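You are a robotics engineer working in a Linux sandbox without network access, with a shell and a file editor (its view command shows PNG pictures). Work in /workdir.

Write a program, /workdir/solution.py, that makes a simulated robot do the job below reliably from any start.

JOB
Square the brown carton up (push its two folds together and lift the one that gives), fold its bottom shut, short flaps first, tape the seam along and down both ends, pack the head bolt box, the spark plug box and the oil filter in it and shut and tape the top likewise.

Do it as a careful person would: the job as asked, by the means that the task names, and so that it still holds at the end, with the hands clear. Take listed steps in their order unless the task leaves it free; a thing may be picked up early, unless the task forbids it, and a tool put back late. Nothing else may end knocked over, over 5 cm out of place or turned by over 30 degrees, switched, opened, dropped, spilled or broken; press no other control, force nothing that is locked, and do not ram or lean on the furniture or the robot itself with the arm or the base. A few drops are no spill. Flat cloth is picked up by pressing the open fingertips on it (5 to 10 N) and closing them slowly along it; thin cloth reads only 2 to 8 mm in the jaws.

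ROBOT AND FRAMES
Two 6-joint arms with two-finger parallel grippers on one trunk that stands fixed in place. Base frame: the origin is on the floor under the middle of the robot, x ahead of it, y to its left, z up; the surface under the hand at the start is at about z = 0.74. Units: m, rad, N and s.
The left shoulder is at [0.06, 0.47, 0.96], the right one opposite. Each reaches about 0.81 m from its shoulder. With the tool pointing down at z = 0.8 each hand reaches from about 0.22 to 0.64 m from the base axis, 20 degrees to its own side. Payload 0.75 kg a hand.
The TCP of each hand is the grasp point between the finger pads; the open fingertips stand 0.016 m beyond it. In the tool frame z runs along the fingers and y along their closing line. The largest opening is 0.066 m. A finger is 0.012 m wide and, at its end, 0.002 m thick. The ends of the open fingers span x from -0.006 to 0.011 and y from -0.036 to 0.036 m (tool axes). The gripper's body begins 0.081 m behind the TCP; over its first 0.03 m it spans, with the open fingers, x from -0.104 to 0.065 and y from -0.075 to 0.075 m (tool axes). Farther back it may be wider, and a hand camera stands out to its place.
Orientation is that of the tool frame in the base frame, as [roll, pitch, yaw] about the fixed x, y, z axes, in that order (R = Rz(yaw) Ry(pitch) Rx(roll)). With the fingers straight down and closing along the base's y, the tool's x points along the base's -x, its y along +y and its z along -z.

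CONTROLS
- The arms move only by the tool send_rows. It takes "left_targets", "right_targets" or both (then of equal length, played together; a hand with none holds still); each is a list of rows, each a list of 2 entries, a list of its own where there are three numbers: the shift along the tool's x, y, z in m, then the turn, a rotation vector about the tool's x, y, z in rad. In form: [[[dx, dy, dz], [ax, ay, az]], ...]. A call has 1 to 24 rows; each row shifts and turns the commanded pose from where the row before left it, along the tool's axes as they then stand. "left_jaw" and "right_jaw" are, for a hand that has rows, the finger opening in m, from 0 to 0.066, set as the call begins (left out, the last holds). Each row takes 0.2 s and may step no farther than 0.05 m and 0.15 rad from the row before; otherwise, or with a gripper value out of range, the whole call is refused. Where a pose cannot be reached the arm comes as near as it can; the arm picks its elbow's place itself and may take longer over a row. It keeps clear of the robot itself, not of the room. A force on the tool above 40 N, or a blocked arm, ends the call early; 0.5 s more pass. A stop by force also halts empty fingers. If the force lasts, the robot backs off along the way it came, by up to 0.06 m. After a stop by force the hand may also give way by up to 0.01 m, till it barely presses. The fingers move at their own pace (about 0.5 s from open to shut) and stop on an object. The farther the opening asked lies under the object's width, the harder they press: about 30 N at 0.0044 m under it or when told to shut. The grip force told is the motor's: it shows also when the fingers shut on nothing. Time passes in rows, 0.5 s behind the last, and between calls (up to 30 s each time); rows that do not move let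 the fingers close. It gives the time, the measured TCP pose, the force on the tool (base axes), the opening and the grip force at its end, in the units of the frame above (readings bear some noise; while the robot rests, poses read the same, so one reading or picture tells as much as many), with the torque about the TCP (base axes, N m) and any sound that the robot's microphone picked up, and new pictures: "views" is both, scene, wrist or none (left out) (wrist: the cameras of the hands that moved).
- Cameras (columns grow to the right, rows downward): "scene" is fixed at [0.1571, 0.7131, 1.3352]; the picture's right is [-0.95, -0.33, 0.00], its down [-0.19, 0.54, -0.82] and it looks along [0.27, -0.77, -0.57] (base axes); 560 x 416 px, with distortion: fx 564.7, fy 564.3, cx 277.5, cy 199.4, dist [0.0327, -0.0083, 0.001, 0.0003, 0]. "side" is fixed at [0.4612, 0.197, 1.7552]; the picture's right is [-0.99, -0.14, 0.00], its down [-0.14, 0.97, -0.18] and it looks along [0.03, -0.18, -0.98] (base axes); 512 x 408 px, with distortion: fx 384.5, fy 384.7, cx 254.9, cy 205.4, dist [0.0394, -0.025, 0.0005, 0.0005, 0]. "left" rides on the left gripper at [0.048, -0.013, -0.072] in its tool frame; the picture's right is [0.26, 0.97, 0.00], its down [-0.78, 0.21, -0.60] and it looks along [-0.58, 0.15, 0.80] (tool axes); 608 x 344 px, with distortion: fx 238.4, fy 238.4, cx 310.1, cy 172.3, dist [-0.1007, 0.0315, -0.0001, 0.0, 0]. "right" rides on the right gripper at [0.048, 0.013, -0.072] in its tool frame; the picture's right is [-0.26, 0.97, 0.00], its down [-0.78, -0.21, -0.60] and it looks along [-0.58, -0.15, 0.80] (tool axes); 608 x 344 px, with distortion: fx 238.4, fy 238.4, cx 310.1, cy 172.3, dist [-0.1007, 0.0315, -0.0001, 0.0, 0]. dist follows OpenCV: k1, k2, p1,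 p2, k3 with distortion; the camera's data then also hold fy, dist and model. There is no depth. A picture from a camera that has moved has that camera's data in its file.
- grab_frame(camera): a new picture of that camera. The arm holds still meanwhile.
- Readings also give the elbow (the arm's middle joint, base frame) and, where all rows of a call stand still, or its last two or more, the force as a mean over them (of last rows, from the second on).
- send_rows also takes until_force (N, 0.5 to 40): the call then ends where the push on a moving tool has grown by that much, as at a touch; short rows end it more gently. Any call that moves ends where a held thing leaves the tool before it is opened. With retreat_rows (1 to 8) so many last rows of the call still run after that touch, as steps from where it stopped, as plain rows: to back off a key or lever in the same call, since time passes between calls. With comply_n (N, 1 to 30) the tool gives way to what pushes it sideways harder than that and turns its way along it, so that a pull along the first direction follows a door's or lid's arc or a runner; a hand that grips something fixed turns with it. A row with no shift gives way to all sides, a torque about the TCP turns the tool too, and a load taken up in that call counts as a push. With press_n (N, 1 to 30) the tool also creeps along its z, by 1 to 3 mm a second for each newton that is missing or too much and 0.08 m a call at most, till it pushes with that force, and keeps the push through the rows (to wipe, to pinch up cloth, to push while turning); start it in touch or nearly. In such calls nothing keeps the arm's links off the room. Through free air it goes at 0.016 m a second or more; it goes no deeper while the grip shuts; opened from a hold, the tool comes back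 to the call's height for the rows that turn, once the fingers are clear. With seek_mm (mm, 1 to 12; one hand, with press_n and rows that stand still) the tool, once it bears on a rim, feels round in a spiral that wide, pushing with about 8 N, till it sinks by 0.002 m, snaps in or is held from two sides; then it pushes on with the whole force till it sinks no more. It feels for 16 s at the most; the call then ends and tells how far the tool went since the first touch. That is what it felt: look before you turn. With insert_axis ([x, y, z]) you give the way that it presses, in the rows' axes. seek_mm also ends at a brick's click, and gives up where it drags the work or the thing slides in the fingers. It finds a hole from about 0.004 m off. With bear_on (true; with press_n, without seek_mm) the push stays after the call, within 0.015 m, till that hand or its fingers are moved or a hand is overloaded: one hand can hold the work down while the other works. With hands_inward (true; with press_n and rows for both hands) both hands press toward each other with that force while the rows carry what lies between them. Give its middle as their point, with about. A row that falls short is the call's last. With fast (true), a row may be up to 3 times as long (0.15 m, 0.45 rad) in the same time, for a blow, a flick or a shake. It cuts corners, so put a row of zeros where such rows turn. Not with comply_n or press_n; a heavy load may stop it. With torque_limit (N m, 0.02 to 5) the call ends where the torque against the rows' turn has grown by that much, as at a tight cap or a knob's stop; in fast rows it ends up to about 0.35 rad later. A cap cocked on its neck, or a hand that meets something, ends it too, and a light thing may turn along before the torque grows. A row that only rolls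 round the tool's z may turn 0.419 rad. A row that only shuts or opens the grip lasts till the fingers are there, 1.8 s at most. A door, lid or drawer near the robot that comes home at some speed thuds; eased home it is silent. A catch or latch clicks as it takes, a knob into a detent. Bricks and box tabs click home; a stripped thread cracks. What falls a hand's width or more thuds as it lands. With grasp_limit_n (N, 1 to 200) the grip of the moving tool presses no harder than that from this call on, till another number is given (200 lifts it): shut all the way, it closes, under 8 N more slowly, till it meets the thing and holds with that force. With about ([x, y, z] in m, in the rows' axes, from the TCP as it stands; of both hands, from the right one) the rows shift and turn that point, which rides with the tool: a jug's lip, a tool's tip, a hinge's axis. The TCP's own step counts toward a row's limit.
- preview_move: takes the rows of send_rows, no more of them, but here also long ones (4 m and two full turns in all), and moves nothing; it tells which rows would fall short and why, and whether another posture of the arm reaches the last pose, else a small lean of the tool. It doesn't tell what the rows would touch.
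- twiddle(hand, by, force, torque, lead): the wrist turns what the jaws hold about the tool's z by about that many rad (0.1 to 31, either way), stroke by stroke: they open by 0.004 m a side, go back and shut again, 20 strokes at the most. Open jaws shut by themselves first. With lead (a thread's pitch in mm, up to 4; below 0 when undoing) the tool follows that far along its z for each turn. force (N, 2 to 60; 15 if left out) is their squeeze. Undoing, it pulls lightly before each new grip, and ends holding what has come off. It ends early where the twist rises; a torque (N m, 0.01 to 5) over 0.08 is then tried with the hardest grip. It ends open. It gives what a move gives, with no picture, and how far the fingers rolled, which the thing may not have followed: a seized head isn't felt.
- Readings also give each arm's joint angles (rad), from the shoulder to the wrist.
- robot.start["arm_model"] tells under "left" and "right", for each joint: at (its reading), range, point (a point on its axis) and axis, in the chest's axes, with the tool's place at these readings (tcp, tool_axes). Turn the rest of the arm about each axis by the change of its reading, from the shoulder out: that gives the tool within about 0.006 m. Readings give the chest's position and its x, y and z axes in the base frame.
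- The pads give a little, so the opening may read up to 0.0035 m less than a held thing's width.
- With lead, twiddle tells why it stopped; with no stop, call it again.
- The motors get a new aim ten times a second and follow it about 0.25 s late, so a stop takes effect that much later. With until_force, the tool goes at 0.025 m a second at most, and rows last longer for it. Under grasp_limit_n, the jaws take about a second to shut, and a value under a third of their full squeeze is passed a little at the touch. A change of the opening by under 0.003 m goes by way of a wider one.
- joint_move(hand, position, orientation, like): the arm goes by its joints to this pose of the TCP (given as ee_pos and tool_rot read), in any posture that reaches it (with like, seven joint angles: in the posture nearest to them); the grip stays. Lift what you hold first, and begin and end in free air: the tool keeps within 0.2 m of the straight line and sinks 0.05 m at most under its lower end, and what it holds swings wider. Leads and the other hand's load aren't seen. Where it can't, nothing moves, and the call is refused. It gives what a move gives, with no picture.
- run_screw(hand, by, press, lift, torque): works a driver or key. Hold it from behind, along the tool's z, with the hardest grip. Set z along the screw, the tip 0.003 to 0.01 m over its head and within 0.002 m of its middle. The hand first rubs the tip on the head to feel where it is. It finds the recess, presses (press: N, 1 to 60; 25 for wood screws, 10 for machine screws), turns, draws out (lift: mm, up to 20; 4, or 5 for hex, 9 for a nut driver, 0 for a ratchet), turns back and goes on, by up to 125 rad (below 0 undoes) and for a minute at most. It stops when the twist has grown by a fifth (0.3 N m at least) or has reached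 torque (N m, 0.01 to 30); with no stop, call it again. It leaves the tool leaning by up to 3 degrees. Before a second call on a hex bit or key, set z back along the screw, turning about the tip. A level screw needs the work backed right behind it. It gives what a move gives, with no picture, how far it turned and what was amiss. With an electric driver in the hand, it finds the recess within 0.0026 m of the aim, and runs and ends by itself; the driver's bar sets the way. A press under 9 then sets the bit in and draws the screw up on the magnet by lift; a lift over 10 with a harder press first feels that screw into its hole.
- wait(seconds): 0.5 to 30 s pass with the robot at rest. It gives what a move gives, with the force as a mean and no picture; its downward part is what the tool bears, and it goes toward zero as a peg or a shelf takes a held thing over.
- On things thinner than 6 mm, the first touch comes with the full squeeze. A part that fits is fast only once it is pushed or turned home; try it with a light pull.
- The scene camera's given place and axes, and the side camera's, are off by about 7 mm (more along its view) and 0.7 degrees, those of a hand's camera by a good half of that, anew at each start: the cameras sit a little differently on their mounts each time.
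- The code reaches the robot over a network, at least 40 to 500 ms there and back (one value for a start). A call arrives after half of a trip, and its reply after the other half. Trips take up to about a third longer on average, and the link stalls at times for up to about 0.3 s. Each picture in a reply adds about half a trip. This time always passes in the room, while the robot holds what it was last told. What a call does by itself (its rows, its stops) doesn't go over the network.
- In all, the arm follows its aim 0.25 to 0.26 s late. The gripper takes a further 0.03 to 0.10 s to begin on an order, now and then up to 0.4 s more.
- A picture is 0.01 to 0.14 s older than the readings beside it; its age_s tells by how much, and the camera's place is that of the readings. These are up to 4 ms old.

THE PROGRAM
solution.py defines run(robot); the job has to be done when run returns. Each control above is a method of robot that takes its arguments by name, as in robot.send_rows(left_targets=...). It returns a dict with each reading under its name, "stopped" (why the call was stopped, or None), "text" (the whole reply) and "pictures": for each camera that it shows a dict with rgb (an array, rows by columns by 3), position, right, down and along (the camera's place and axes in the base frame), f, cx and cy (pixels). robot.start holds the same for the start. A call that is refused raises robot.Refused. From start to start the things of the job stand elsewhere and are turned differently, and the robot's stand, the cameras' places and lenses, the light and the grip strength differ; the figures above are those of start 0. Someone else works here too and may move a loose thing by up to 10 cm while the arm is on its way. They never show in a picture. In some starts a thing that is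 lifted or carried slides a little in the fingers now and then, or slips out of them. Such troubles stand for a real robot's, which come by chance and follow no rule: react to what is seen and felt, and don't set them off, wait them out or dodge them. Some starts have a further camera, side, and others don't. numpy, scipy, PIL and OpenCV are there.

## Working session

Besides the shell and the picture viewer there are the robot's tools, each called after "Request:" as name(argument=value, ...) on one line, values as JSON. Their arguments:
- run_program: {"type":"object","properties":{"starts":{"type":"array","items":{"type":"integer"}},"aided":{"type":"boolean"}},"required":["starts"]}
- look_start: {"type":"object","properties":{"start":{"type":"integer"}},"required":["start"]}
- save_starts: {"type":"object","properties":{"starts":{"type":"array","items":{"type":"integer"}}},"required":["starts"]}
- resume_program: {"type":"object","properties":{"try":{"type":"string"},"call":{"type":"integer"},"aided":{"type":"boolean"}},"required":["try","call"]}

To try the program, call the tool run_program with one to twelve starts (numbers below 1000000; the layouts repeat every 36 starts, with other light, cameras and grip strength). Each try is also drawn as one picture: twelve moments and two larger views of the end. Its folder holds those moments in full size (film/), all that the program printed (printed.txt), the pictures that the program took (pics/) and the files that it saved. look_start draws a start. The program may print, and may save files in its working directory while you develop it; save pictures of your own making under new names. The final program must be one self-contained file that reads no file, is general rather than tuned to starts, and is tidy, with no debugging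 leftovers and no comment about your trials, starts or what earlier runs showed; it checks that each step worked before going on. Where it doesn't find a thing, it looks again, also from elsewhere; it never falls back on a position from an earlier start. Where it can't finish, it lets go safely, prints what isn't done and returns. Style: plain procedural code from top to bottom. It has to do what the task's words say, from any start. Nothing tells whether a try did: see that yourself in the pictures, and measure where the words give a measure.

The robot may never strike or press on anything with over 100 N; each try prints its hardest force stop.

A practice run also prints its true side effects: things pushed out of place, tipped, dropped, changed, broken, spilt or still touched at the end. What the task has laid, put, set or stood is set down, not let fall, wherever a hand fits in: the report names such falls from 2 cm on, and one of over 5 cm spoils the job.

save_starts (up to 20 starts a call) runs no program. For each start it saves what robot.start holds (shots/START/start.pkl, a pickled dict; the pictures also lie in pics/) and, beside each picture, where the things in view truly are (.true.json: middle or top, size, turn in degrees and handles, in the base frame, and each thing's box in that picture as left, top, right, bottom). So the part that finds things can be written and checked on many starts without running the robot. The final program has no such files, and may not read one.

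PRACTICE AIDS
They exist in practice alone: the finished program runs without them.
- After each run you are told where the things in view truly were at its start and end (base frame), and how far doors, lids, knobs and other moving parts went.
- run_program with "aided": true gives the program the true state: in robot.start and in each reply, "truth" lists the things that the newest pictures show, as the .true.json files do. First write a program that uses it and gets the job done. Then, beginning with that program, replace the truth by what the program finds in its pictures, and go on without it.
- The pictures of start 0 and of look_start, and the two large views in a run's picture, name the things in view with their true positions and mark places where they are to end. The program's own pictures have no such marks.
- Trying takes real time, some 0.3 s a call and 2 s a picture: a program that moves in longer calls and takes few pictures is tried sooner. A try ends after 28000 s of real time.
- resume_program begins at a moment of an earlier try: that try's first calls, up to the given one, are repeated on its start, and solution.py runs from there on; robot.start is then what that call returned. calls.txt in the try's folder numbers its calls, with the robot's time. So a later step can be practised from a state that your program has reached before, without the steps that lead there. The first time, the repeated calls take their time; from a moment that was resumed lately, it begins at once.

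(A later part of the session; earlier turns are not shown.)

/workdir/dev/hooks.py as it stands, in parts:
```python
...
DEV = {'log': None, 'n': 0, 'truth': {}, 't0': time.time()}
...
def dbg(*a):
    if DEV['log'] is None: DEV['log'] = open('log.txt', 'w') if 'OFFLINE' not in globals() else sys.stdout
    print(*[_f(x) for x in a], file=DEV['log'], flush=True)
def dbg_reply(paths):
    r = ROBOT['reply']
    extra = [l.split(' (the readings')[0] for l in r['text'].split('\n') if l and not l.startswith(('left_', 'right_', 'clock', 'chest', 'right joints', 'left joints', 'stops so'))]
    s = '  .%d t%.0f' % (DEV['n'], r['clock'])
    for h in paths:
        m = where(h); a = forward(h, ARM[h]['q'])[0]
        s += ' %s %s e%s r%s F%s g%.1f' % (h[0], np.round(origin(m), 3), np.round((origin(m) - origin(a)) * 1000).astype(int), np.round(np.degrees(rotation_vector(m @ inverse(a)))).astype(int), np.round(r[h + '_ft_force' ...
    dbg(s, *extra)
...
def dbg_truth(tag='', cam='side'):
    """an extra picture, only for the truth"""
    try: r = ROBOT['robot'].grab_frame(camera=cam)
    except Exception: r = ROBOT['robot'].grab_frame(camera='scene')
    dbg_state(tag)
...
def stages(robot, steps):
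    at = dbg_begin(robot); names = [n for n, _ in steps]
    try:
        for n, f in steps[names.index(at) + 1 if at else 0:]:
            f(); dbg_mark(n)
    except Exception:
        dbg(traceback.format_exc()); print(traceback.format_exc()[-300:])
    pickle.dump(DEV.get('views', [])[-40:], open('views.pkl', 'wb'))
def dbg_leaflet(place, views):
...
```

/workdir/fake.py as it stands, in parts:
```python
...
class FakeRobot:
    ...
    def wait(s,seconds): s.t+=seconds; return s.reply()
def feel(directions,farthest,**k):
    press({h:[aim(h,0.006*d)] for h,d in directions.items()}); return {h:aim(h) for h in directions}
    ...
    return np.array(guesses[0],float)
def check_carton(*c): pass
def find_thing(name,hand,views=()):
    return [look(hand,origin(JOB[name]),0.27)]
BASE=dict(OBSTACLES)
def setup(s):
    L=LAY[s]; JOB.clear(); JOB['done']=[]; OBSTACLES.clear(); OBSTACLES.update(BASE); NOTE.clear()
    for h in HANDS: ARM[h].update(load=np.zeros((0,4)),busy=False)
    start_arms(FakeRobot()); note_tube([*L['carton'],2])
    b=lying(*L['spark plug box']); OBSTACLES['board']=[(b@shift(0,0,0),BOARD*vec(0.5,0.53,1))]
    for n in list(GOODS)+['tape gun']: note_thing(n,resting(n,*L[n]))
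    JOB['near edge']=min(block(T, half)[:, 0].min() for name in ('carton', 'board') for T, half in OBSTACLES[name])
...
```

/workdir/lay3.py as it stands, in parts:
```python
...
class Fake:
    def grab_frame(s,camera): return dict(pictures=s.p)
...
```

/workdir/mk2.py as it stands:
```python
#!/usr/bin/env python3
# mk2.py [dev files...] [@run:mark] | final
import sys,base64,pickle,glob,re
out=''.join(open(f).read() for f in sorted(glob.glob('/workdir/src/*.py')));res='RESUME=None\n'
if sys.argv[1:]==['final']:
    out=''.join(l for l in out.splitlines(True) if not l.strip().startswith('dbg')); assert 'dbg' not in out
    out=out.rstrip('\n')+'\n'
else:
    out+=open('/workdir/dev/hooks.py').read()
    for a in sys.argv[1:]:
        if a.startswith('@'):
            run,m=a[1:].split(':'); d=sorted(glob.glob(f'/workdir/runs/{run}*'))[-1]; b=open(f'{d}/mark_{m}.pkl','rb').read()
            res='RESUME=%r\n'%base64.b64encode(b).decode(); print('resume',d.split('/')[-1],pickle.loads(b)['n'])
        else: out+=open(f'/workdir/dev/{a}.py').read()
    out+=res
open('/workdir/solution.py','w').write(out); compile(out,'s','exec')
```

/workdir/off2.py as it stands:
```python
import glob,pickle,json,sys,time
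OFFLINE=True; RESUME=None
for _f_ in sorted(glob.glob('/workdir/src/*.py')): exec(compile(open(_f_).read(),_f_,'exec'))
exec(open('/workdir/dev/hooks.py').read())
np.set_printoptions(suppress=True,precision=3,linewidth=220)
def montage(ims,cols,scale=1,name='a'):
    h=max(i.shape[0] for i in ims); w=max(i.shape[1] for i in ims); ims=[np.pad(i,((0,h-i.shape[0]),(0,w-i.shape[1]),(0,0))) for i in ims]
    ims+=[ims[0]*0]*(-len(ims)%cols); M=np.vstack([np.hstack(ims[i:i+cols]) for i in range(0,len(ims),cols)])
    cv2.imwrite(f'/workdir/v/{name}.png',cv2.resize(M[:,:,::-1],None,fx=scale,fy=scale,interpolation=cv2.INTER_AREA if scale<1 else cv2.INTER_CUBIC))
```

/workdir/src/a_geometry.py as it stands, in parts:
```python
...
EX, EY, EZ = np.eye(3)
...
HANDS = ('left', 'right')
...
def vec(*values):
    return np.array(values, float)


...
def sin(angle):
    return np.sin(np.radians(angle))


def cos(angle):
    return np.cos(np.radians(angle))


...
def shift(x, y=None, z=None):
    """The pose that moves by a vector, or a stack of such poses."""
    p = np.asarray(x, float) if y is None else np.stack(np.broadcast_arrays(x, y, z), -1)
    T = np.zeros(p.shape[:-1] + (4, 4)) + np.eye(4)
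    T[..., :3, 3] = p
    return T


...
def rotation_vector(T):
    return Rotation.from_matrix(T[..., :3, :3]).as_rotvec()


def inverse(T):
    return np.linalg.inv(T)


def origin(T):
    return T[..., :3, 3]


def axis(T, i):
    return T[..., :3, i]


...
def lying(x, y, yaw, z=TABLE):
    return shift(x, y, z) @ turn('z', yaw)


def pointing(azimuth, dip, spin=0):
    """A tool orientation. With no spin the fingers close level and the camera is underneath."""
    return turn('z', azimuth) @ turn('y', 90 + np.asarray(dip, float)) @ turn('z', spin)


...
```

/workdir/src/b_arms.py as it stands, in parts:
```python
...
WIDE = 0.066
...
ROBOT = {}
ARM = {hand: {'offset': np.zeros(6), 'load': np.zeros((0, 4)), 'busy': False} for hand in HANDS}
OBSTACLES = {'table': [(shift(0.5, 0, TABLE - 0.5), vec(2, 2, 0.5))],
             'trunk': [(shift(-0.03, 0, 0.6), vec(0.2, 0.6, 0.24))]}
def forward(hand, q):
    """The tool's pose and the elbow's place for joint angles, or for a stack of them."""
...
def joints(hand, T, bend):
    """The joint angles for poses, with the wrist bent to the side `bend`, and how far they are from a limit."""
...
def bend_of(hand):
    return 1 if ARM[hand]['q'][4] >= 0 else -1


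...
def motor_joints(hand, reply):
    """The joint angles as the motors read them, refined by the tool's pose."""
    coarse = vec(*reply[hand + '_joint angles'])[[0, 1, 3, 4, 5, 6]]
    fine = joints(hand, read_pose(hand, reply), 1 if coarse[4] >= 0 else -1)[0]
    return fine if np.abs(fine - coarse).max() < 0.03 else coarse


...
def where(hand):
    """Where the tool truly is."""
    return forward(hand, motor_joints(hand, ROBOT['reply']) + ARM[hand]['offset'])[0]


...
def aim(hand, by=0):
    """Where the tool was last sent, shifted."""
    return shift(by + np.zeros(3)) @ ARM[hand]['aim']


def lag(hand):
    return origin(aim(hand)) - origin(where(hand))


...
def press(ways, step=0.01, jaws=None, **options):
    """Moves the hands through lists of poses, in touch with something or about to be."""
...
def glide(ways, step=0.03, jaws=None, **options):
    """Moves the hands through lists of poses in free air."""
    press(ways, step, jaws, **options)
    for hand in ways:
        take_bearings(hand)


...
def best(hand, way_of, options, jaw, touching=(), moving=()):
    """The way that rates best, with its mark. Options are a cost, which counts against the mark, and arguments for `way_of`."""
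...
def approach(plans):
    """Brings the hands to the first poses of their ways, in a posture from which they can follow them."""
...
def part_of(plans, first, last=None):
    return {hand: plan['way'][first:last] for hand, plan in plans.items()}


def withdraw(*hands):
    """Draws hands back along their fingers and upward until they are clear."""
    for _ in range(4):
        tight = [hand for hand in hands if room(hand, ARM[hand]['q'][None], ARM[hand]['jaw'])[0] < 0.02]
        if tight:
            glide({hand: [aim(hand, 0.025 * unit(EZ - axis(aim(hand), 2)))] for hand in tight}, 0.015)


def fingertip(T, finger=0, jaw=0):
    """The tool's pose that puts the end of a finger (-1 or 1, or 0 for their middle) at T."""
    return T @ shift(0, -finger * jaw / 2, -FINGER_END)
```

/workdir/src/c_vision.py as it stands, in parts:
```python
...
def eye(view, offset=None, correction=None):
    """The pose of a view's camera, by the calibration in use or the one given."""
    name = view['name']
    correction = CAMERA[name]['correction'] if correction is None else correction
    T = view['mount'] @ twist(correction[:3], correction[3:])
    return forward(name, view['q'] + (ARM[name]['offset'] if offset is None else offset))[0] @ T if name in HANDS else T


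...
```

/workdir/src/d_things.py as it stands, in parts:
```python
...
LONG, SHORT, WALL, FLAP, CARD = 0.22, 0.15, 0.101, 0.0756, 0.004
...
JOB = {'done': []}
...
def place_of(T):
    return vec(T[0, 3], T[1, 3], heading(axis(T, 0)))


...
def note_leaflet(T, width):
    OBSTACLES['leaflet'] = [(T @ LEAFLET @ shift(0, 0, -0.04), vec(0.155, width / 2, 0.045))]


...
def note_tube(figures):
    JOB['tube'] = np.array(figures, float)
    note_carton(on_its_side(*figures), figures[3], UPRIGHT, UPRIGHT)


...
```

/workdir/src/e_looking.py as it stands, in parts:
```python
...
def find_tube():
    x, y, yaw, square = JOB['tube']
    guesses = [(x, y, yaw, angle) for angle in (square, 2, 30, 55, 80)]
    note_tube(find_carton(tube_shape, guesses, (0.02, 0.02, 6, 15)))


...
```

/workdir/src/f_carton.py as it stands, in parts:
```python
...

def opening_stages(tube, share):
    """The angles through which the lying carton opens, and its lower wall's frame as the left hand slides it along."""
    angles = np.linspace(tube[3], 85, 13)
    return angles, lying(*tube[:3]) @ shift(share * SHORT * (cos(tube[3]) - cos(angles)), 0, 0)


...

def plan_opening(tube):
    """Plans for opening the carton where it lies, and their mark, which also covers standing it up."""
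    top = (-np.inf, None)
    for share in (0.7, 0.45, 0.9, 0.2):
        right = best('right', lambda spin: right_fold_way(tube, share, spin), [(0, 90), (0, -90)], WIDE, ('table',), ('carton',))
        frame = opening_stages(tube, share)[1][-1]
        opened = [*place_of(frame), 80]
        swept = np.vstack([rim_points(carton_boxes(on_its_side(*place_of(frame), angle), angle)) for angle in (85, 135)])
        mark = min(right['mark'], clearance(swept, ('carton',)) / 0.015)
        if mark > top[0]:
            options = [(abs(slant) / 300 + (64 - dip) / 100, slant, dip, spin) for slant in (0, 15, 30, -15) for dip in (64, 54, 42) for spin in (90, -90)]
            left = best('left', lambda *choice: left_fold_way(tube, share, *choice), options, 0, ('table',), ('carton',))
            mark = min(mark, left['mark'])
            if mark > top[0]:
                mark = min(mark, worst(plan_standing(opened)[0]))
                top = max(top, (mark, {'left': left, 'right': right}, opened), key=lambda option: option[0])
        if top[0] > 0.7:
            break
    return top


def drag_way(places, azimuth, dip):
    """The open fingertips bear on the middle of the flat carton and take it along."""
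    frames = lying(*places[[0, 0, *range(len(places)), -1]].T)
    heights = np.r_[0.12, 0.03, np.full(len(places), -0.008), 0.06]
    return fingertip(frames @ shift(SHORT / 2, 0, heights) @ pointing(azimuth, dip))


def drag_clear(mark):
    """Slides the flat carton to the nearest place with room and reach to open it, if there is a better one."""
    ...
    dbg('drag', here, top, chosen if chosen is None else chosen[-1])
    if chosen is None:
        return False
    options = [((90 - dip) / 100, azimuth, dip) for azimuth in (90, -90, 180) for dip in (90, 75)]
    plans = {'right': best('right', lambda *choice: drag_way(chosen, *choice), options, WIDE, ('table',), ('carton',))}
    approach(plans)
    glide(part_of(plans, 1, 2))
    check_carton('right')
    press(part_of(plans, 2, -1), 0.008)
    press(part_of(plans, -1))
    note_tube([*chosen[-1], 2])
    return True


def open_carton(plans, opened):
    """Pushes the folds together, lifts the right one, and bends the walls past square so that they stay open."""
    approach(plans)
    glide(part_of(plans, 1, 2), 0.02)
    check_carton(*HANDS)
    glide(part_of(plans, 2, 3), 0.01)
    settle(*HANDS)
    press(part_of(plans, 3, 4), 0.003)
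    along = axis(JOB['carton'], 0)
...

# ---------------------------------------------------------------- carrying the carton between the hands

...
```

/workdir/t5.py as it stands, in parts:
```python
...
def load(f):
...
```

```bash
cd /workdir && for r in 022 023 024; do echo == $r; head -24 runs/${r}*/log.txt | cut -c1-140; done; grep -n "^def opened" -A22 runs/022*/solution.py | tail -26 | cut -c1-210
```

```text
== 022
 l t 3.6 at [0.414 0.107 0.869] err [-2  2 -3] rot [ 0.5 -0.  -0. ] F [-8  5  1] gap 0.0
 r t 3.6 at [ 0.417 -0.281  0.904] err [-1  2 -2] rot [ 0.8  0.4 -0.1] F [1 1 4] gap 0.0659
 l t 4.9 at [0.415 0.104 0.799] err [ 0 -1 -2] rot [ 0.2  0.3 -0.2] F [-7  6  4] gap 0.0
 r t 4.9 at [ 0.418 -0.283  0.818] err [ 0 -1  2] rot [0.1 0.5 0.3] F [3 1 3] gap 0.0659
 l t 6.2 at [0.416 0.104 0.772] err [ 1 -1  1] rot [-0.  -0.1 -0.1] F [-6  5  4] gap 0.0
 r t 6.2 at [ 0.418 -0.282  0.78 ] err [ 0  1 -1] rot [-0.2 -0.3 -0.4] F [2 0 4] gap 0.0659
feel l t 7.0 at [0.416 0.104 0.768] err [ 1 -1  0] rot [-0.1 -0.2 -0.2] F [-5  3  5] gap 0.0
feel r t 7.0 at [ 0.415 -0.282  0.775] err [-3  1 -2] rot [-0.1  0.3  0.1] F [-5 -1  2] gap 0.0659
feel l t 7.9 at [0.416 0.104 0.764] err [ 1 -1  1] rot [-0.1 -0.2 -0. ] F [-6  4  5] gap 0.0
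feel r t 7.9 at [ 0.414 -0.281  0.772] err [-4  1 -2] rot [0.1 0.6 0.1] F [-3 -1  4] gap 0.0659
feel l t 8.7 at [0.416 0.104 0.762] err [ 1 -1  2] rot [-0.4 -0.3 -0.1] F [-8  6  8] gap 0.0
feel r t 8.7 at [ 0.414 -0.282  0.768] err [-4  1 -1] rot [0.1 0.6 0.3] F [-2 -1  4] gap 0.0659
feel l t 9.6 at [0.417 0.104 0.761] err [ 1 -1  6] rot [-0.8 -0.4 -0. ] F [-12  10  14] gap 0.0
feel r t 9.6 at [ 0.414 -0.282  0.765] err [-4  0  0] rot [0.1 0.7 0.3] F [-7 -2  8] gap 0.0659
feel r t 10.4 at [ 0.414 -0.282  0.765] err [-4  0  4] rot [0.2 0.7 0.2] F [-14  -6  16] gap 0.0659
 l t 11.3 at [0.416 0.106 0.766] err [1 1 2] rot [-0.5 -0.2  0. ] F [ 7 -6 -8] gap 0.0
 r t 11.3 at [ 0.416 -0.282  0.769] err [-2  0  2] rot [-0.   0.3  0.2] F [ 5  2 -5] gap 0.0659
tips [ 0.41576678 -0.30791219  0.74290605] [0.41941966 0.0948018  0.75442648]
 l t 12.9 at [0.416 0.09  0.763] err [ 1  2 -1] rot [-0.3 -0.1  0.5] F [-6  6  5] gap 0.0
 r t 12.9 at [ 0.417 -0.273  0.767] err [-1  2  0] rot [0.1 0.2 0.6] F [-9 -3  3] gap 0.0659
feel r t 13.8 at [ 0.418 -0.269  0.767] err [0 1 0] rot [0.  0.2 0.6] F [-8 -3  3] gap 0.0659
feel r t 14.7 at [ 0.418 -0.266  0.767] err [0 0 0] rot [-0.2  0.2  0.5] F [-8 -6  2] gap 0.0659
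feel r t 15.5 at [ 0.418 -0.266  0.767] err [ 0 -3 -1] rot [-0.3  0.3  0.4] F [-7 -9  5] gap 0.0659
feel r t 16.4 at [ 0.419 -0.264  0.766] err [ 1 -6 -1] rot [-0.6  0.4  0.2] F [ -9 -11   6] gap 0.0659
== 023
 l t 22.6 at [0.418 0.01  0.765] err [3 2 2] rot [ 0.1 -0.   0.1] F [ 6 -8 -8] gap 0.0
 l t 24.6 at [0.421 0.028 0.942] err [0 3 0] rot [-0.5  0.4 -0.1] F [-3  0 -6] gap 0.0659
UNREACHABLE left [ 0.421 -0.141  0.938]
== 024
 r t 23.8 at [ 0.416 -0.41   0.796] err [ 0  3 -1] rot [ 0.1 -0.3  0.4] F [-4  2  3] gap 0.0
## back [0.422, -0.152, 0.742] -89.0 0 bB=0 bw=151 fB=0 fT=0 lB=0 lT=0 lw=28 rB=0 rT=0 rw=28
 r t 25.3 at [ 0.416 -0.454  0.856] err [-1 -1 -2] rot [ 0.2 -0.6  0.3] F [-2  2 -6] gap 0.0
 r t 28.8 at [ 0.422 -0.399  0.887] err [1 1 1] rot [-0.3 -0.2 -0.2] F [-10   0   0] gap 0.0659
 r t 29.9 at [ 0.422 -0.388  0.834] err [1 1 1] rot [ 0.2 -0.  -0.1] F [3 0 5] gap 0.0659
## regrip [0.422, -0.154, 0.742] -89.0 0 bB=0 bT=0 bw=151 fB=0 lB=0 lT=0 lw=28 rB=0 rT=0 rw=28
 r t 33.6 at [ 0.426 -0.256  0.907] err [ 1 -4  0] rot [-0.9 -0.6 -0.1] F [-8 -6 -1] gap 0.0659
## 85 [0.423, -0.158, 0.742] -89.0 0 bB=0 bT=0 bw=94 fB=0 fT=0 lB=0 lT=0 lw=85 rB=0 rT=0 rw=85
 r t 35.2 at [ 0.426 -0.254  0.905] err [ 2 -4  1] rot [-0.4 -0.7 -0.8] F [-9 -7  0] gap 0.0659
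## pressed [0.423, -0.158, 0.742] -89.0 0 bB=0 bT=0 bw=94 fB=0 fT=0 lB=0 lT=0 lw=85 rB=0 rT=0 rw=85
 l t 36.5 at [0.418 0.001 0.763] err [ 3  3 -1] rot [ 0.  -0.2  0.6] F [ 7 -8 -7] gap 0.0
 l t 38.4 at [0.373 0.118 0.916] err [0 1 3] rot [-0.7 -0.2  0.3] F [ 7 -8 -4] gap 0.0
 r t 40.0 at [ 0.424 -0.187  0.902] err [ 2 -3  1] rot [-0.4 -1.1 -0.2] F [-9 -8 -2] gap 0.0659
## 110 [0.421, -0.085, 0.742] -88.0 0 bB=0 bT=0 bw=146 fB=0 fT=0 lB=0 lT=0 lw=34 rB=0 rT=0 rw=34
 r t 41.9 at [ 0.423 -0.132  0.868] err [ 2 -3  2] rot [-0.7 -1.1 -0.5] F [-7 -8  1] gap 0.0659
## 135 [0.421, -0.085, 0.742] -88.0 0 bB=0 bT=0 bw=146 fB=0 fT=0 lB=0 lT=0 lw=34 rB=0 rT=0 rw=34
 r t 44.4 at [ 0.426 -0.225  0.909] err [ 3 -1  3] rot [-0.5 -0.9 -0.4] F [10  8 -1] gap 0.0659
## 95 [0.421, -0.085, 0.742] -88.0 0 bB=0 bT=0 bw=146 fB=0 fT=0 lB=0 lT=0 lw=34 rB=0 rT=0 rw=34
 r t 45.8 at [ 0.425 -0.226  0.937] err [ 2 -3  1] rot [-0.3 -1.  -0.6] F [-1 -1 -6] gap 0.0659
## released [0.421, -0.085, 0.742] -88.0 0 bB=0 bT=0 bw=146 fB=0 fT=0 lB=0 lT=0 lw=34 rB=0 rT=0 rw=34
## 5s [0.421, -0.085, 0.742] -88.0 0 bB=0 bT=0 bw=146 fB=0 fT=0 lB=0 lT=0 lw=34 rB=0 rT=0 rw=34
MARK overbent 41
183:def opened():
184-    u,v,P=carton()
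185-    go({'right':aim('right',0.018*EZ-0.002*u),'left':aim('left')},step=0.005)
186-    for k in range(9):
187-        go({'right':aim('right',-0.004*u),'left':aim('left')},step=0.004); snap('right')
188-        if TR['brown carton back wall']['now']<175: break
189-def overbent():
190-    u,v,P=carton(); p=tipof(aim('right'),-1); R=tool(K['yaw']+180,78,90)
191-    p[2]=TABLE+0.15-0.004-0.066*np.cos(rad(78))
192-    go({'right':finger(p,R,-1)},step=0.005,turn=0.04); snap('side','pressed'); snap('right')
193-    go({'left':aim('left',-0.03*u)},step=0.02)
194-    go({'left':aim('left',-0.12*u-0.04*v+0.15*EZ)})
195-    q=tipof(aim('right'),1); last=90
196-    arc=lambda a: finger(q+0.15*(u*np.cos(rad(a))+EZ*(np.sin(rad(a))-1)),tool(K['yaw']+180,min(88,78+(a-90)/3),90),1)
197-    for a in (110,130,145):
198-        path({'right':[arc(b) for b in np.arange(last+5,a+1,5)]},step=0.015); snap('side',a); last=a
199-    path({'right':[arc(b) for b in np.arange(140,104,-5)]},step=0.015); snap('side',105)
200-    go({'right':aim('right',0.03*u+0.04*EZ)},step=0.01); snap('scene','released')
201-    S['robot'].wait(seconds=5); snap('side','5s')
202-def run(robot): stages(robot,[placed,opened])
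```

```bash
cd /workdir && python3 - <<'E'
p='dev/hooks.py'; s=open(p).read()
s=s.replace("        m = where(h); a = forward","        DEV.setdefault('loads', []).append((h, joints(h, ARM[h]['command'], bend_of(h))[0], motor_joints(h, r), r[h + '_ft_force'], r[h + '_wrist_torque'], DEV['n']))\n        m = where(h); a = forward")
s=s.replace("    pickle.dump(DEV.get('views'","    pickle.dump(DEV.get('loads', []), open('loads.pkl', 'wb'))\n    pickle.dump(DEV.get('views'")
open(p,'w').write(s)
E
cat > dev/p1.py <<'E'
def pops():
    OBSTACLES.pop('back of the table',0); note_leaflet(lying(0.67,-0.14,0),0.44)
    dbg_truth('start'); c=DEV['fresh']['brown carton']; off=JOB['tube'][:3]-vec(*c['centre'][:2],c['yaw'])
    def frame():
        c=DEV['fresh']['brown carton']; return lying(*(vec(*c['centre'][:2],c['yaw'])+off))
    F=frame()
    for lc,rc,lift in TRIES:
        def L(u,z,v=0): return fingertip(F@shift(u-0.11,v,z+lc[3])@pointing(0,lc[0],lc[1]),-1,lc[2])
        def R(u,z): return fingertip(F@shift(0.26-u,0,z+rc[3])@pointing(180,rc[0],rc[1]),-1,rc[2])
        F=frame(); along=axis(F,0); fl=0.002*(lc[2]==0)+0.003*(lc[1]==0); fr=0.002*(rc[2]==0)+0.003*(rc[1]==0)
        plans={'left':best('left',lambda:[L(-0.025,0.035),L(-0.02,0.02)],[(0,)],lc[2],('table',),('carton',)),
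               'right':best('right',lambda:[R(-0.02,0.035),R(-0.015,0.02)],[(0,)],rc[2],('table',),('carton',))}
        approach(plans); glide(part_of(plans,1,2),0.02)
        glide({'left':[L(-0.015,0.003)],'right':[R(-0.012,0.002)]},0.005)
        press({'left':[L(0.004-fl,-0.001,-0.003)],'right':[R(0.008-fr,0)]},0.003)
        z=origin(where('right'))[2]-origin(R(0,0))[2]+rc[3]-0.0026
        press({'left':[L(0.006-fl,-0.001,-0.005)],'right':[R(0.008-fr,lift)]},0.006)
        out=[]
        try:
            for k in range(0,5):
                if k: press({'left':[L(0.006-fl+0.003*k,-0.001,-0.005-0.003*k)],'right':[R(0.008-fr+0.0035*k,lift+0.0015*k)]},0.006)
                s=(lag('left')-lag('right'))@along; ROBOT['robot'].grab_frame(camera='side'); T=DEV['fresh']
                b=T['brown carton left wall']['now'] if 'brown carton left wall' in T else 180-T['brown carton back wall']['now']
                out.append('%d:%.1f/%d'%(s*1000,b,T.get('brown carton',{}).get('tilt',-1)))
                if b>3.5 or s<0.006 or np.linalg.norm(ROBOT['reply']['left_ft_force'])>34: break
        except RuntimeError as e: out.append('STOP')
        dbg('TRY',lc,rc,lift,'z %.1f'%(z*1000),*out)
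        press({'left':[L(0.0,0)],'right':[R(0.004,0.002)]},0.008); press({'left':[L(-0.025,0.004)],'right':[R(-0.018,0.003)]})
        glide({'left':[L(-0.025,0.035)],'right':[R(-0.02,0.035)]}); dbg_truth('down')
def run(robot): stages(robot,[('survey',survey),('pops',pops)])
C=lambda d:(d,90,0,0.0027); O=lambda d,z:(d,90,WIDE,0.0026+z/1000); S=lambda d:(d,0,0,0.0075)
TRIES=[(C(64),O(70,8.5),0.016),(C(64),O(70,6),0.016),(C(64),C(64),0.016),(C(64),C(70),0.016),(C(64),C(58),0.016),(C(64),(50,90,0,0.009),0.016),(C(64),S(55),0.016),
       (C(70),O(70,8),0.016),(C(58),O(70,8),0.016),(O(78,0),O(70,8),0.016),(O(78,0),O(78,3),0.016),(S(50),S(55),0.016)]
E
./mk2.py p1 @056_start0:survey
```

```text
resume 056_start0 53
```

Request:
resume_program(try="056_start0", call=53, aided=true)

```text
start 0: the program ran to its end; ended at 200 s after 97 calls; force stops 1, the hardest at 48 N; side effects: tape gun is still touched; picture: runs/060_start0/film.png
truly, at the start (base frame, m): brown carton middle [0.434, -0.055, 0.742], turned -100.0 degrees; head bolt box middle [0.543, 0.262, 0.763], turned -105.0 degrees; brown carton inside top [0.39, -0.047, 0.818], turned -100.0 degrees; spark plug box middle [0.465, 0.282, 0.761], turned -105.0 degrees; oil filter middle [0.389, 0.302, 0.775], turned -105.0 degrees; order board middle [0.46, 0.283, 0.749], turned -105.0 degrees; brown carton back bottom flap middle [0.321, -0.187, 0.751], turned to 0.0 degrees (shut 90.0, open 0.0); brown carton front bottom flap middle [0.346, -0.039, 0.742], turned to 0.0 degrees (shut 90.0, open 0.0); brown carton left bottom flap middle [0.356, -0.005, 0.748], turned to 0.0 degrees (shut 90.0, open 0.0); brown carton back wall middle [0.408, -0.202, 0.751], turned to 178.0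 degrees (shut 90.0, open 0.0); brown carton left wall middle [0.44, -0.02, 0.748], turned to 2.0 degrees (shut 90.0, open 0.0); brown carton back top flap middle [0.496, -0.217, 0.751], turned to 0.0 degrees (shut 90.0, open 0.0); brown carton left top flap middle [0.524, -0.035, 0.748], turned to 0.0 degrees (shut 90.0, open 0.0); brown carton front top flap middle [0.521, -0.07, 0.742], turned to 0.0 degrees (shut 90.0, open 0.0)
truly, at the end (base frame, m): brown carton middle [0.445, -0.037, 0.742], turned -103.0 degrees; head bolt box middle [0.543, 0.262, 0.763], turned -105.0 degrees; brown carton inside top [0.402, -0.027, 0.818], turned -103.0 degrees; spark plug box middle [0.465, 0.282, 0.761], turned -105.0 degrees; oil filter middle [0.389, 0.302, 0.775], turned -105.0 degrees; brown carton left wall middle [0.453, -0.003, 0.748], turned to 2.0 degrees (shut 90.0, open 0.0); brown carton right wall middle [0.404, -0.218, 0.744], turned to 2.0 degrees (shut 90.0, open 0.0); red tape gun middle [0.463, -0.387, 0.773], turned 5.0 degrees; brown carton left top flap middle [0.536, -0.022, 0.748], turned to 0.0 degrees (shut 90.0, open 0.0); brown carton left bottom flap middle [0.37, 0.016, 0.748], turned to 0.0 degrees (shut 90.0, open 0.0); brown carton back wall middle [0.412, -0.183, 0.751], turned to 178.0 degrees (shut 90.0, open 0.0); brown carton back top flap middle [0.499, -0.203, 0.751], turned to 0.0 degrees (shut 90.0, open 0.0); brown carton front top flap middle [0.532, -0.057, 0.742], turned to 0.0 degrees (shut 90.0, open 0.0); brown carton front bottom flap middle [0.359, -0.018, 0.742], turned to 0.0 degrees (shut 90.0, open 0.0); brown carton back bottom flap middle [0.326, -0.164, 0.751], turned to 0.0 degrees (shut 90.0, open 0.0); order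 board middle [0.46, 0.283, 0.749], turned -105.0 degrees
truly, parts that move: brown carton back bottom flap turns from 90 (shut) to 0 (open) degrees: 0 at the start, 0 to 0 on the way, 0 at the end; brown carton front bottom flap turns from 90 (shut) to 0 (open) degrees: 0 at the start, 0 to 0 on the way, 0 at the end; brown carton left bottom flap turns from 90 (shut) to 0 (open) degrees: 0 at the start, 0 to 0 on the way, 0 at the end; brown carton back wall turns from 90 (shut) to 0 (open) degrees: 178 at the start, 170 to 178 on the way, 178 at the end; brown carton left wall turns from 90 (shut) to 0 (open) degrees: 2 at the start, 2 to 10 on the way, 2 at the end; brown carton back top flap turns from 90 (shut) to 0 (open) degrees: 0 at the start, 0 to 0 on the way, 0 at the end; brown carton left top flap turns from 90 (shut) to 0 (open) degrees: 0 at the start, 0 to 0 on the way, 0 at the end; brown carton front top flap turns from 90 (shut) to 0 (open) degrees: 0 at the start, 0 to 0 on the way, 0 at the end
306, in send
    raise RuntimeError('a move was cut short: %s' % (reply['stopped'] or 'out of reach'))
RuntimeError: a move was cut short: stopped in row 2 (right hand): the force on the tool passed its limit at 48 N (the readings are from after the stop); the commanded pose is now the measured one
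```

```bash
cd /workdir && grep -v '^  \.' runs/060*/log.txt | grep -v approach | sed 's/ bB.*lw/ lw/' | cut -c1-150 | head -70; cat > /tmp/k.py <<'E'
exec(open('/workdir/off2.py').read())
D=[d for f in glob.glob(sys.argv[1]) for d in pickle.load(open(f,'rb'))]
for hand in HANDS:
    X=[];Y=[]
    for h,qc,q,F,M,n in D:
        if h!=hand: continue
        T=forward(h,q)[0]; Ts=forward(h,q+1e-5*np.eye(6))[0]
        J=np.hstack([origin(Ts)-origin(T),rotation_vector(Ts@inverse(T))])/1e-5
        X.append(qc-q); Y.append(-J@np.r_[F,M])
    X=np.array(X);Y=np.array(Y); ok=np.abs(X).max(1)<0.15
    for j in range(6):
        a=np.polyfit(X[ok,j],Y[ok,j],1); print(hand,j,a.round(2),np.std(np.polyval(a,X[ok,j])-Y[ok,j]).round(2),np.std(Y[ok,j]).round(2))
E
python3 /tmp/k.py 'runs/060*/loads.pkl'
```

```text
## start (0.434 -0.055 0.742) -100 0 lw=2 rw=2
TRY (64 90 0 0.0027) (70 90 0.066 0.0111) 0.016 z 5.6 13:2.0/2 19:2.0/2 25:2.0/2 31:10.0/1
## down (0.436 -0.052 0.742) -100 0 lw=2 rw=2
TRY (64 90 0 0.0027) (70 90 0.066 0.0086) 0.016 z 4.3 13:2.0/2 19:2.0/2 25:2.0/2 31:2.0/3 38:2.0/3
## down (0.438 -0.05 0.742) -101 0 lw=2 rw=2
TRY (64 90 0 0.0027) (64 90 0 0.0027) 0.016 z -0.2 12:2.0/2 19:2.0/3 25:2.0/3 31:2.0/3 38:2.0/3
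## down (0.44 -0.047 0.742) -101 0 lw=2 rw=2
TRY (64 90 0 0.0027) (70 90 0 0.0027) 0.016 z -0.1 13:2.0/2 19:2.0/2 25:2.0/2 32:2.0/2 38:2.0/3
## down (0.443 -0.044 0.742) -101 0 lw=2 rw=2
TRY (64 90 0 0.0027) (58 90 0 0.0027) 0.016 z 4.6 13:2.0/1 19:2.0/1 26:2.0/1 32:2.0/1 38:2.0/1
## down (0.445 -0.037 0.742) -103 0 lw=2 rw=2
Traceback (most recent call last):
  File "solution.py", line 1367, in stages
    f(); dbg_mark(n)
    ~^^
  File "solution.py", line 1389, in pops
    press({'left':[L(0.004-fl,-0.001,-0.003)],'right':[R(0.008-fr,0)]},0.003)
    ~~~~~^^^^^^^^^^^^^^^^^^^^^^^^^^^^^^^^^^^^^^^^^^^^^^^^^^^^^^^^^^^^^^^^^^^^
  File "solution.py", line 319, in press
    return send(paths, jaws, **options)
  File "solution.py", line 306, in send
    raise RuntimeError('a move was cut short: %s' % (reply['stopped'] or 'out of reach'))
RuntimeError: a move was cut short: stopped in row 2 (right hand): the force on the tool passed its limit at 48 N (the readings are from after the sto

left 0 [184.48  -0.31] 1.13 3.25
left 1 [12.67 -0.14] 0.68 0.73
left 2 [207.32   0.13] 2.19 2.79
left 3 [19.6   0.44] 0.43 0.54
left 4 [-21.96  -0.34] 2.29 2.3
left 5 [-1.2 -0. ] 0.05 0.05
right 0 [92.45  0.43] 1.19 1.76
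right 1 [96.59 -0.61] 1.85 3.06
right 2 [245.16  -0.43] 1.72 3.05
right 3 [33.17  0.41] 0.66 0.77
right 4 [90.39 -0.07] 0.94 1.18
right 5 [ 2.5  -0.01] 0.07 0.08
```

```bash
cd /workdir
python3 - <<'E'
p='src/f_carton.py'; s=open(p).read()
a=s.index("def opening_stages"); b=s.index("def plan_opening")
s=s[:a]+'''# The angles through which the carton opens, and how far each hand is sent past its fold. Only a flat carton needs force.
OPENING = vec(2, 2, 3, 8, 14, 21, 30, 39, 48, 57, 66, 75, 85)
SQUEEZE = {'left': np.r_[5, 14, 14, 14, 12, 9, 5, np.ones(6)] / 1000, 'right': np.r_[6, 12, 28, 28, 25, 15, 5, np.ones(6)] / 1000}


def opening_stages(tube, share):
    """The angles through which the lying carton opens, and its lower wall's frame as the left hand slides it along."""
    angles = np.maximum(OPENING, tube[3])
    return angles, lying(*tube[:3]) @ shift(share * SHORT * (cos(tube[3]) - cos(angles)), 0, 0)


def left_fold_way(tube, share, slant, dip, spin):
    """The shut fingers lie on the table like a chisel and push the left fold."""
    angles, frames = opening_stages(tube, share)
    past = np.r_[-0.02, -0.014, -0.012, SQUEEZE['left'] if tube[3] < 12 else np.full(13, 0.001)] - 0.002 - 0.006 * abs(sin(slant))
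    heights = np.r_[0.07, 0.022, 0.008, np.interp(angles, (16, 35), (0, 0.003))]
    dips = np.interp(np.r_[0, 0, 0, angles], (45, 85), (dip, min(dip, 45)))
    return fingertip(frames[[0, 0, 0, *range(13)]] @ shift(past - LONG / 2, 0, heights) @ pointing(slant, dips, spin))


def upper_fold(angles):
    return np.stack([LONG / 2 + SHORT * cos(angles), 0 * angles, CARD + SHORT * sin(angles)], -1)


def right_fold_way(tube, share, spin):
    """The outer of the open fingers lifts the right fold; then the inner one bears on the top and bends it over."""
    angles, frames = opening_stages(tube, share)
    stages = np.r_[[angles[0]] * 3, angles]
    past = np.r_[-0.018, -0.014, -0.012, SQUEEZE['right'] if tube[3] < 12 else np.full(13, 0.001)]
    drop = 0.0014 + 0.009 * sin(stages) - np.r_[0.07, 0.016, np.zeros(14)]
    outer = -np.sign(spin)
    lift = fingertip(frames[[0, 0, 0, *range(13)]] @ shift(upper_fold(stages)) @ shift(-past, 0, -drop) @ pointing(180, 70, spin), outer, WIDE)
    over = np.arange(85, 151, 5)
    dips = np.minimum(78 + (over - 85) / 3, 88)
    bend = fingertip(frames[-1] @ shift(upper_fold(over) + vec(-0.0625, 0, 0.001)) @ pointing(180, dips, spin), -outer, WIDE)
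    return np.concatenate([lift, bend])


'''+s[b:]
s=s.replace("for dip in (64, 54, 42) for spin","for dip in (64, 58, 50) for spin").replace("abs(slant) / 300 + (64 - dip) / 100","abs(slant) / 150 + (64 - dip) / 40")
s=s.replace("heights = np.r_[0.12, 0.03, np.full(len(places), -0.008), 0.06]","heights = np.r_[0.12, 0.04, np.full(len(places), 0.02), 0.07]")
s=s.replace("""    press(part_of(plans, 2, -1), 0.008)
    press(part_of(plans, -1))
    note_tube""","""    way = plans['right']['way']
    glide({'right': way[2:3]}, 0.01)
    if not feel({'right': -EZ}, 0.024):
        raise RuntimeError('the flat carton was not felt')
    press({'right': shift(origin(aim('right')) - origin(way[2]) - 0.001 * EZ) @ way[2:-1]}, 0.012)
    glide({'right': way[-1:]})
    note_tube""")
a=s.index("def open_carton"); b=s.index("# ---------------------------------------------------------------- carrying")
s=s[:a]+'''def break_open(ways, along):
    """Pushes the folds of the flat carton together and lifts the right one, which gives only if pushed at its very middle.

    Gives the ways, fitted to the table's height as felt.
    """
    met = feel({hand: -EZ for hand in HANDS}, 0.02, 0.002)
    if len(met) < 2:
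        raise RuntimeError('the table was not felt')
    above = {'left': -0.0005, 'right': 0.0075}
    ways = {hand: shift((origin(met[hand]) - origin(way[3]) + above[hand])[2] * EZ) @ way for hand, way in ways.items()}
    wanted = origin(ways['right'][3])[2]
    for more in (0, 0.0012, -0.0012, 0.002, 0):
        for _ in range(3):
            press({hand: [shift(0.003 * EZ) @ way[2]] for hand, way in ways.items()})
            glide({hand: way[2:3] if hand == 'right' else [shift(0, 0, -0.006) @ way[2]] for hand, way in ways.items()})
            press({hand: way[3:4] for hand, way in ways.items()}, 0.003)
            astray = origin(where('right'))[2] - wanted - more
            dbg('tip height', astray + more + 0.0075)
            if abs(astray) < 0.001:
                break
            ways['right'] = shift(-astray * EZ) @ ways['right']
        press({hand: way[4:8] for hand, way in ways.items()}, 0.005)
        force = (lag('left') - lag('right')) @ along
        dbg_truth('squeezed %.0f' % (force * 1000))
        if force < 0.012:
            raise RuntimeError('a finger slipped off its fold')
        press({hand: way[8:10] for hand, way in ways.items()}, 0.008)
        dbg_truth('lifted %.0f' % ((lag('left') - lag('right')) @ along * 1000))
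        if (lag('left') - lag('right')) @ along < force - 0.021:
            return ways
        press({hand: way[3:4] for hand, way in ways.items()}, 0.012)
    raise RuntimeError('neither fold gave')


def open_carton(plans, opened):
    """Opens the lying carton, and bends its walls past square so that they stay open."""
    approach(plans)
    glide(part_of(plans, 1, 2), 0.02)
    check_carton(*HANDS)
    glide(part_of(plans, 2, 3), 0.01)
    along = axis(JOB['carton'], 0)
    ways, done = part_of(plans, 0), 3
    if JOB['square'] < 12:
        ways, done = break_open(ways, along), 10
    press({hand: way[done:16] for hand, way in ways.items()}, 0.012)
    dbg_truth('square')
    note_tube([*opened[:3], 85])
    bend = plans['right']['way'][16:]
    press({'right': bend[:1]}, 0.005)
    if not feel({'right': -EZ}, 0.024):
        raise RuntimeError('the carton has not opened')
    lowered = shift(origin(aim('right')) - origin(bend[0]))
    glide({'left': [aim('left', -0.03 * along), aim('left', 0.16 * EZ - 0.1 * along)]})
    press({'right': lowered @ bend[1:]}, 0.015)
    dbg_truth('bent')
    wait(20)
    press({'right': lowered @ bend[-2:1:-1]}, 0.015)
    glide({'right': [aim('right', 0.04 * EZ)]})
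    note_tube(opened)


def square_up():
    for _ in range(4):
        if JOB['square'] > 65:
            return
        mark, plans, opened = plan_opening(JOB['tube'])
        dbg('opening', JOB['tube'], mark)
        if mark > 0.5 or JOB['square'] > 12 or not drag_clear(mark):
            open_carton(plans, opened)
        withdraw(*HANDS)
        find_tube()
    if JOB['square'] <= 65:
        raise RuntimeError('the carton has not stayed open')


'''+s[b:]
open(p,'w').write(s)
p='fake.py'; s=open(p).read()
s=s.replace("def check_carton","def break_open(ways,along): return ways\ndef check_carton")
s=s.replace("    b=lying(*L['spark plug box'])","    note_leaflet(lying(*LEAF.get(s,(0.66,-0.15,0))),0.44)\n    b=lying(*L['spark plug box'])")
s=s.replace("BASE=dict","LEAF={s:place_of(lying(x,y,w)@shift(-0.1065,0,0)) for s,(x,y,w) in {34:(0.694,-0.026,-15),26:(0.702,-0.167,-7),8:(0.749,-0.194,12),3:(0.761,-0.162,-7),25:(0.761,-0.117,-4),14:(0.751,-0.272,-1)}.items()}\nBASE=dict")
open(p,'w').write(s)
E
./mk2.py r1
```

```text
(no output)
```

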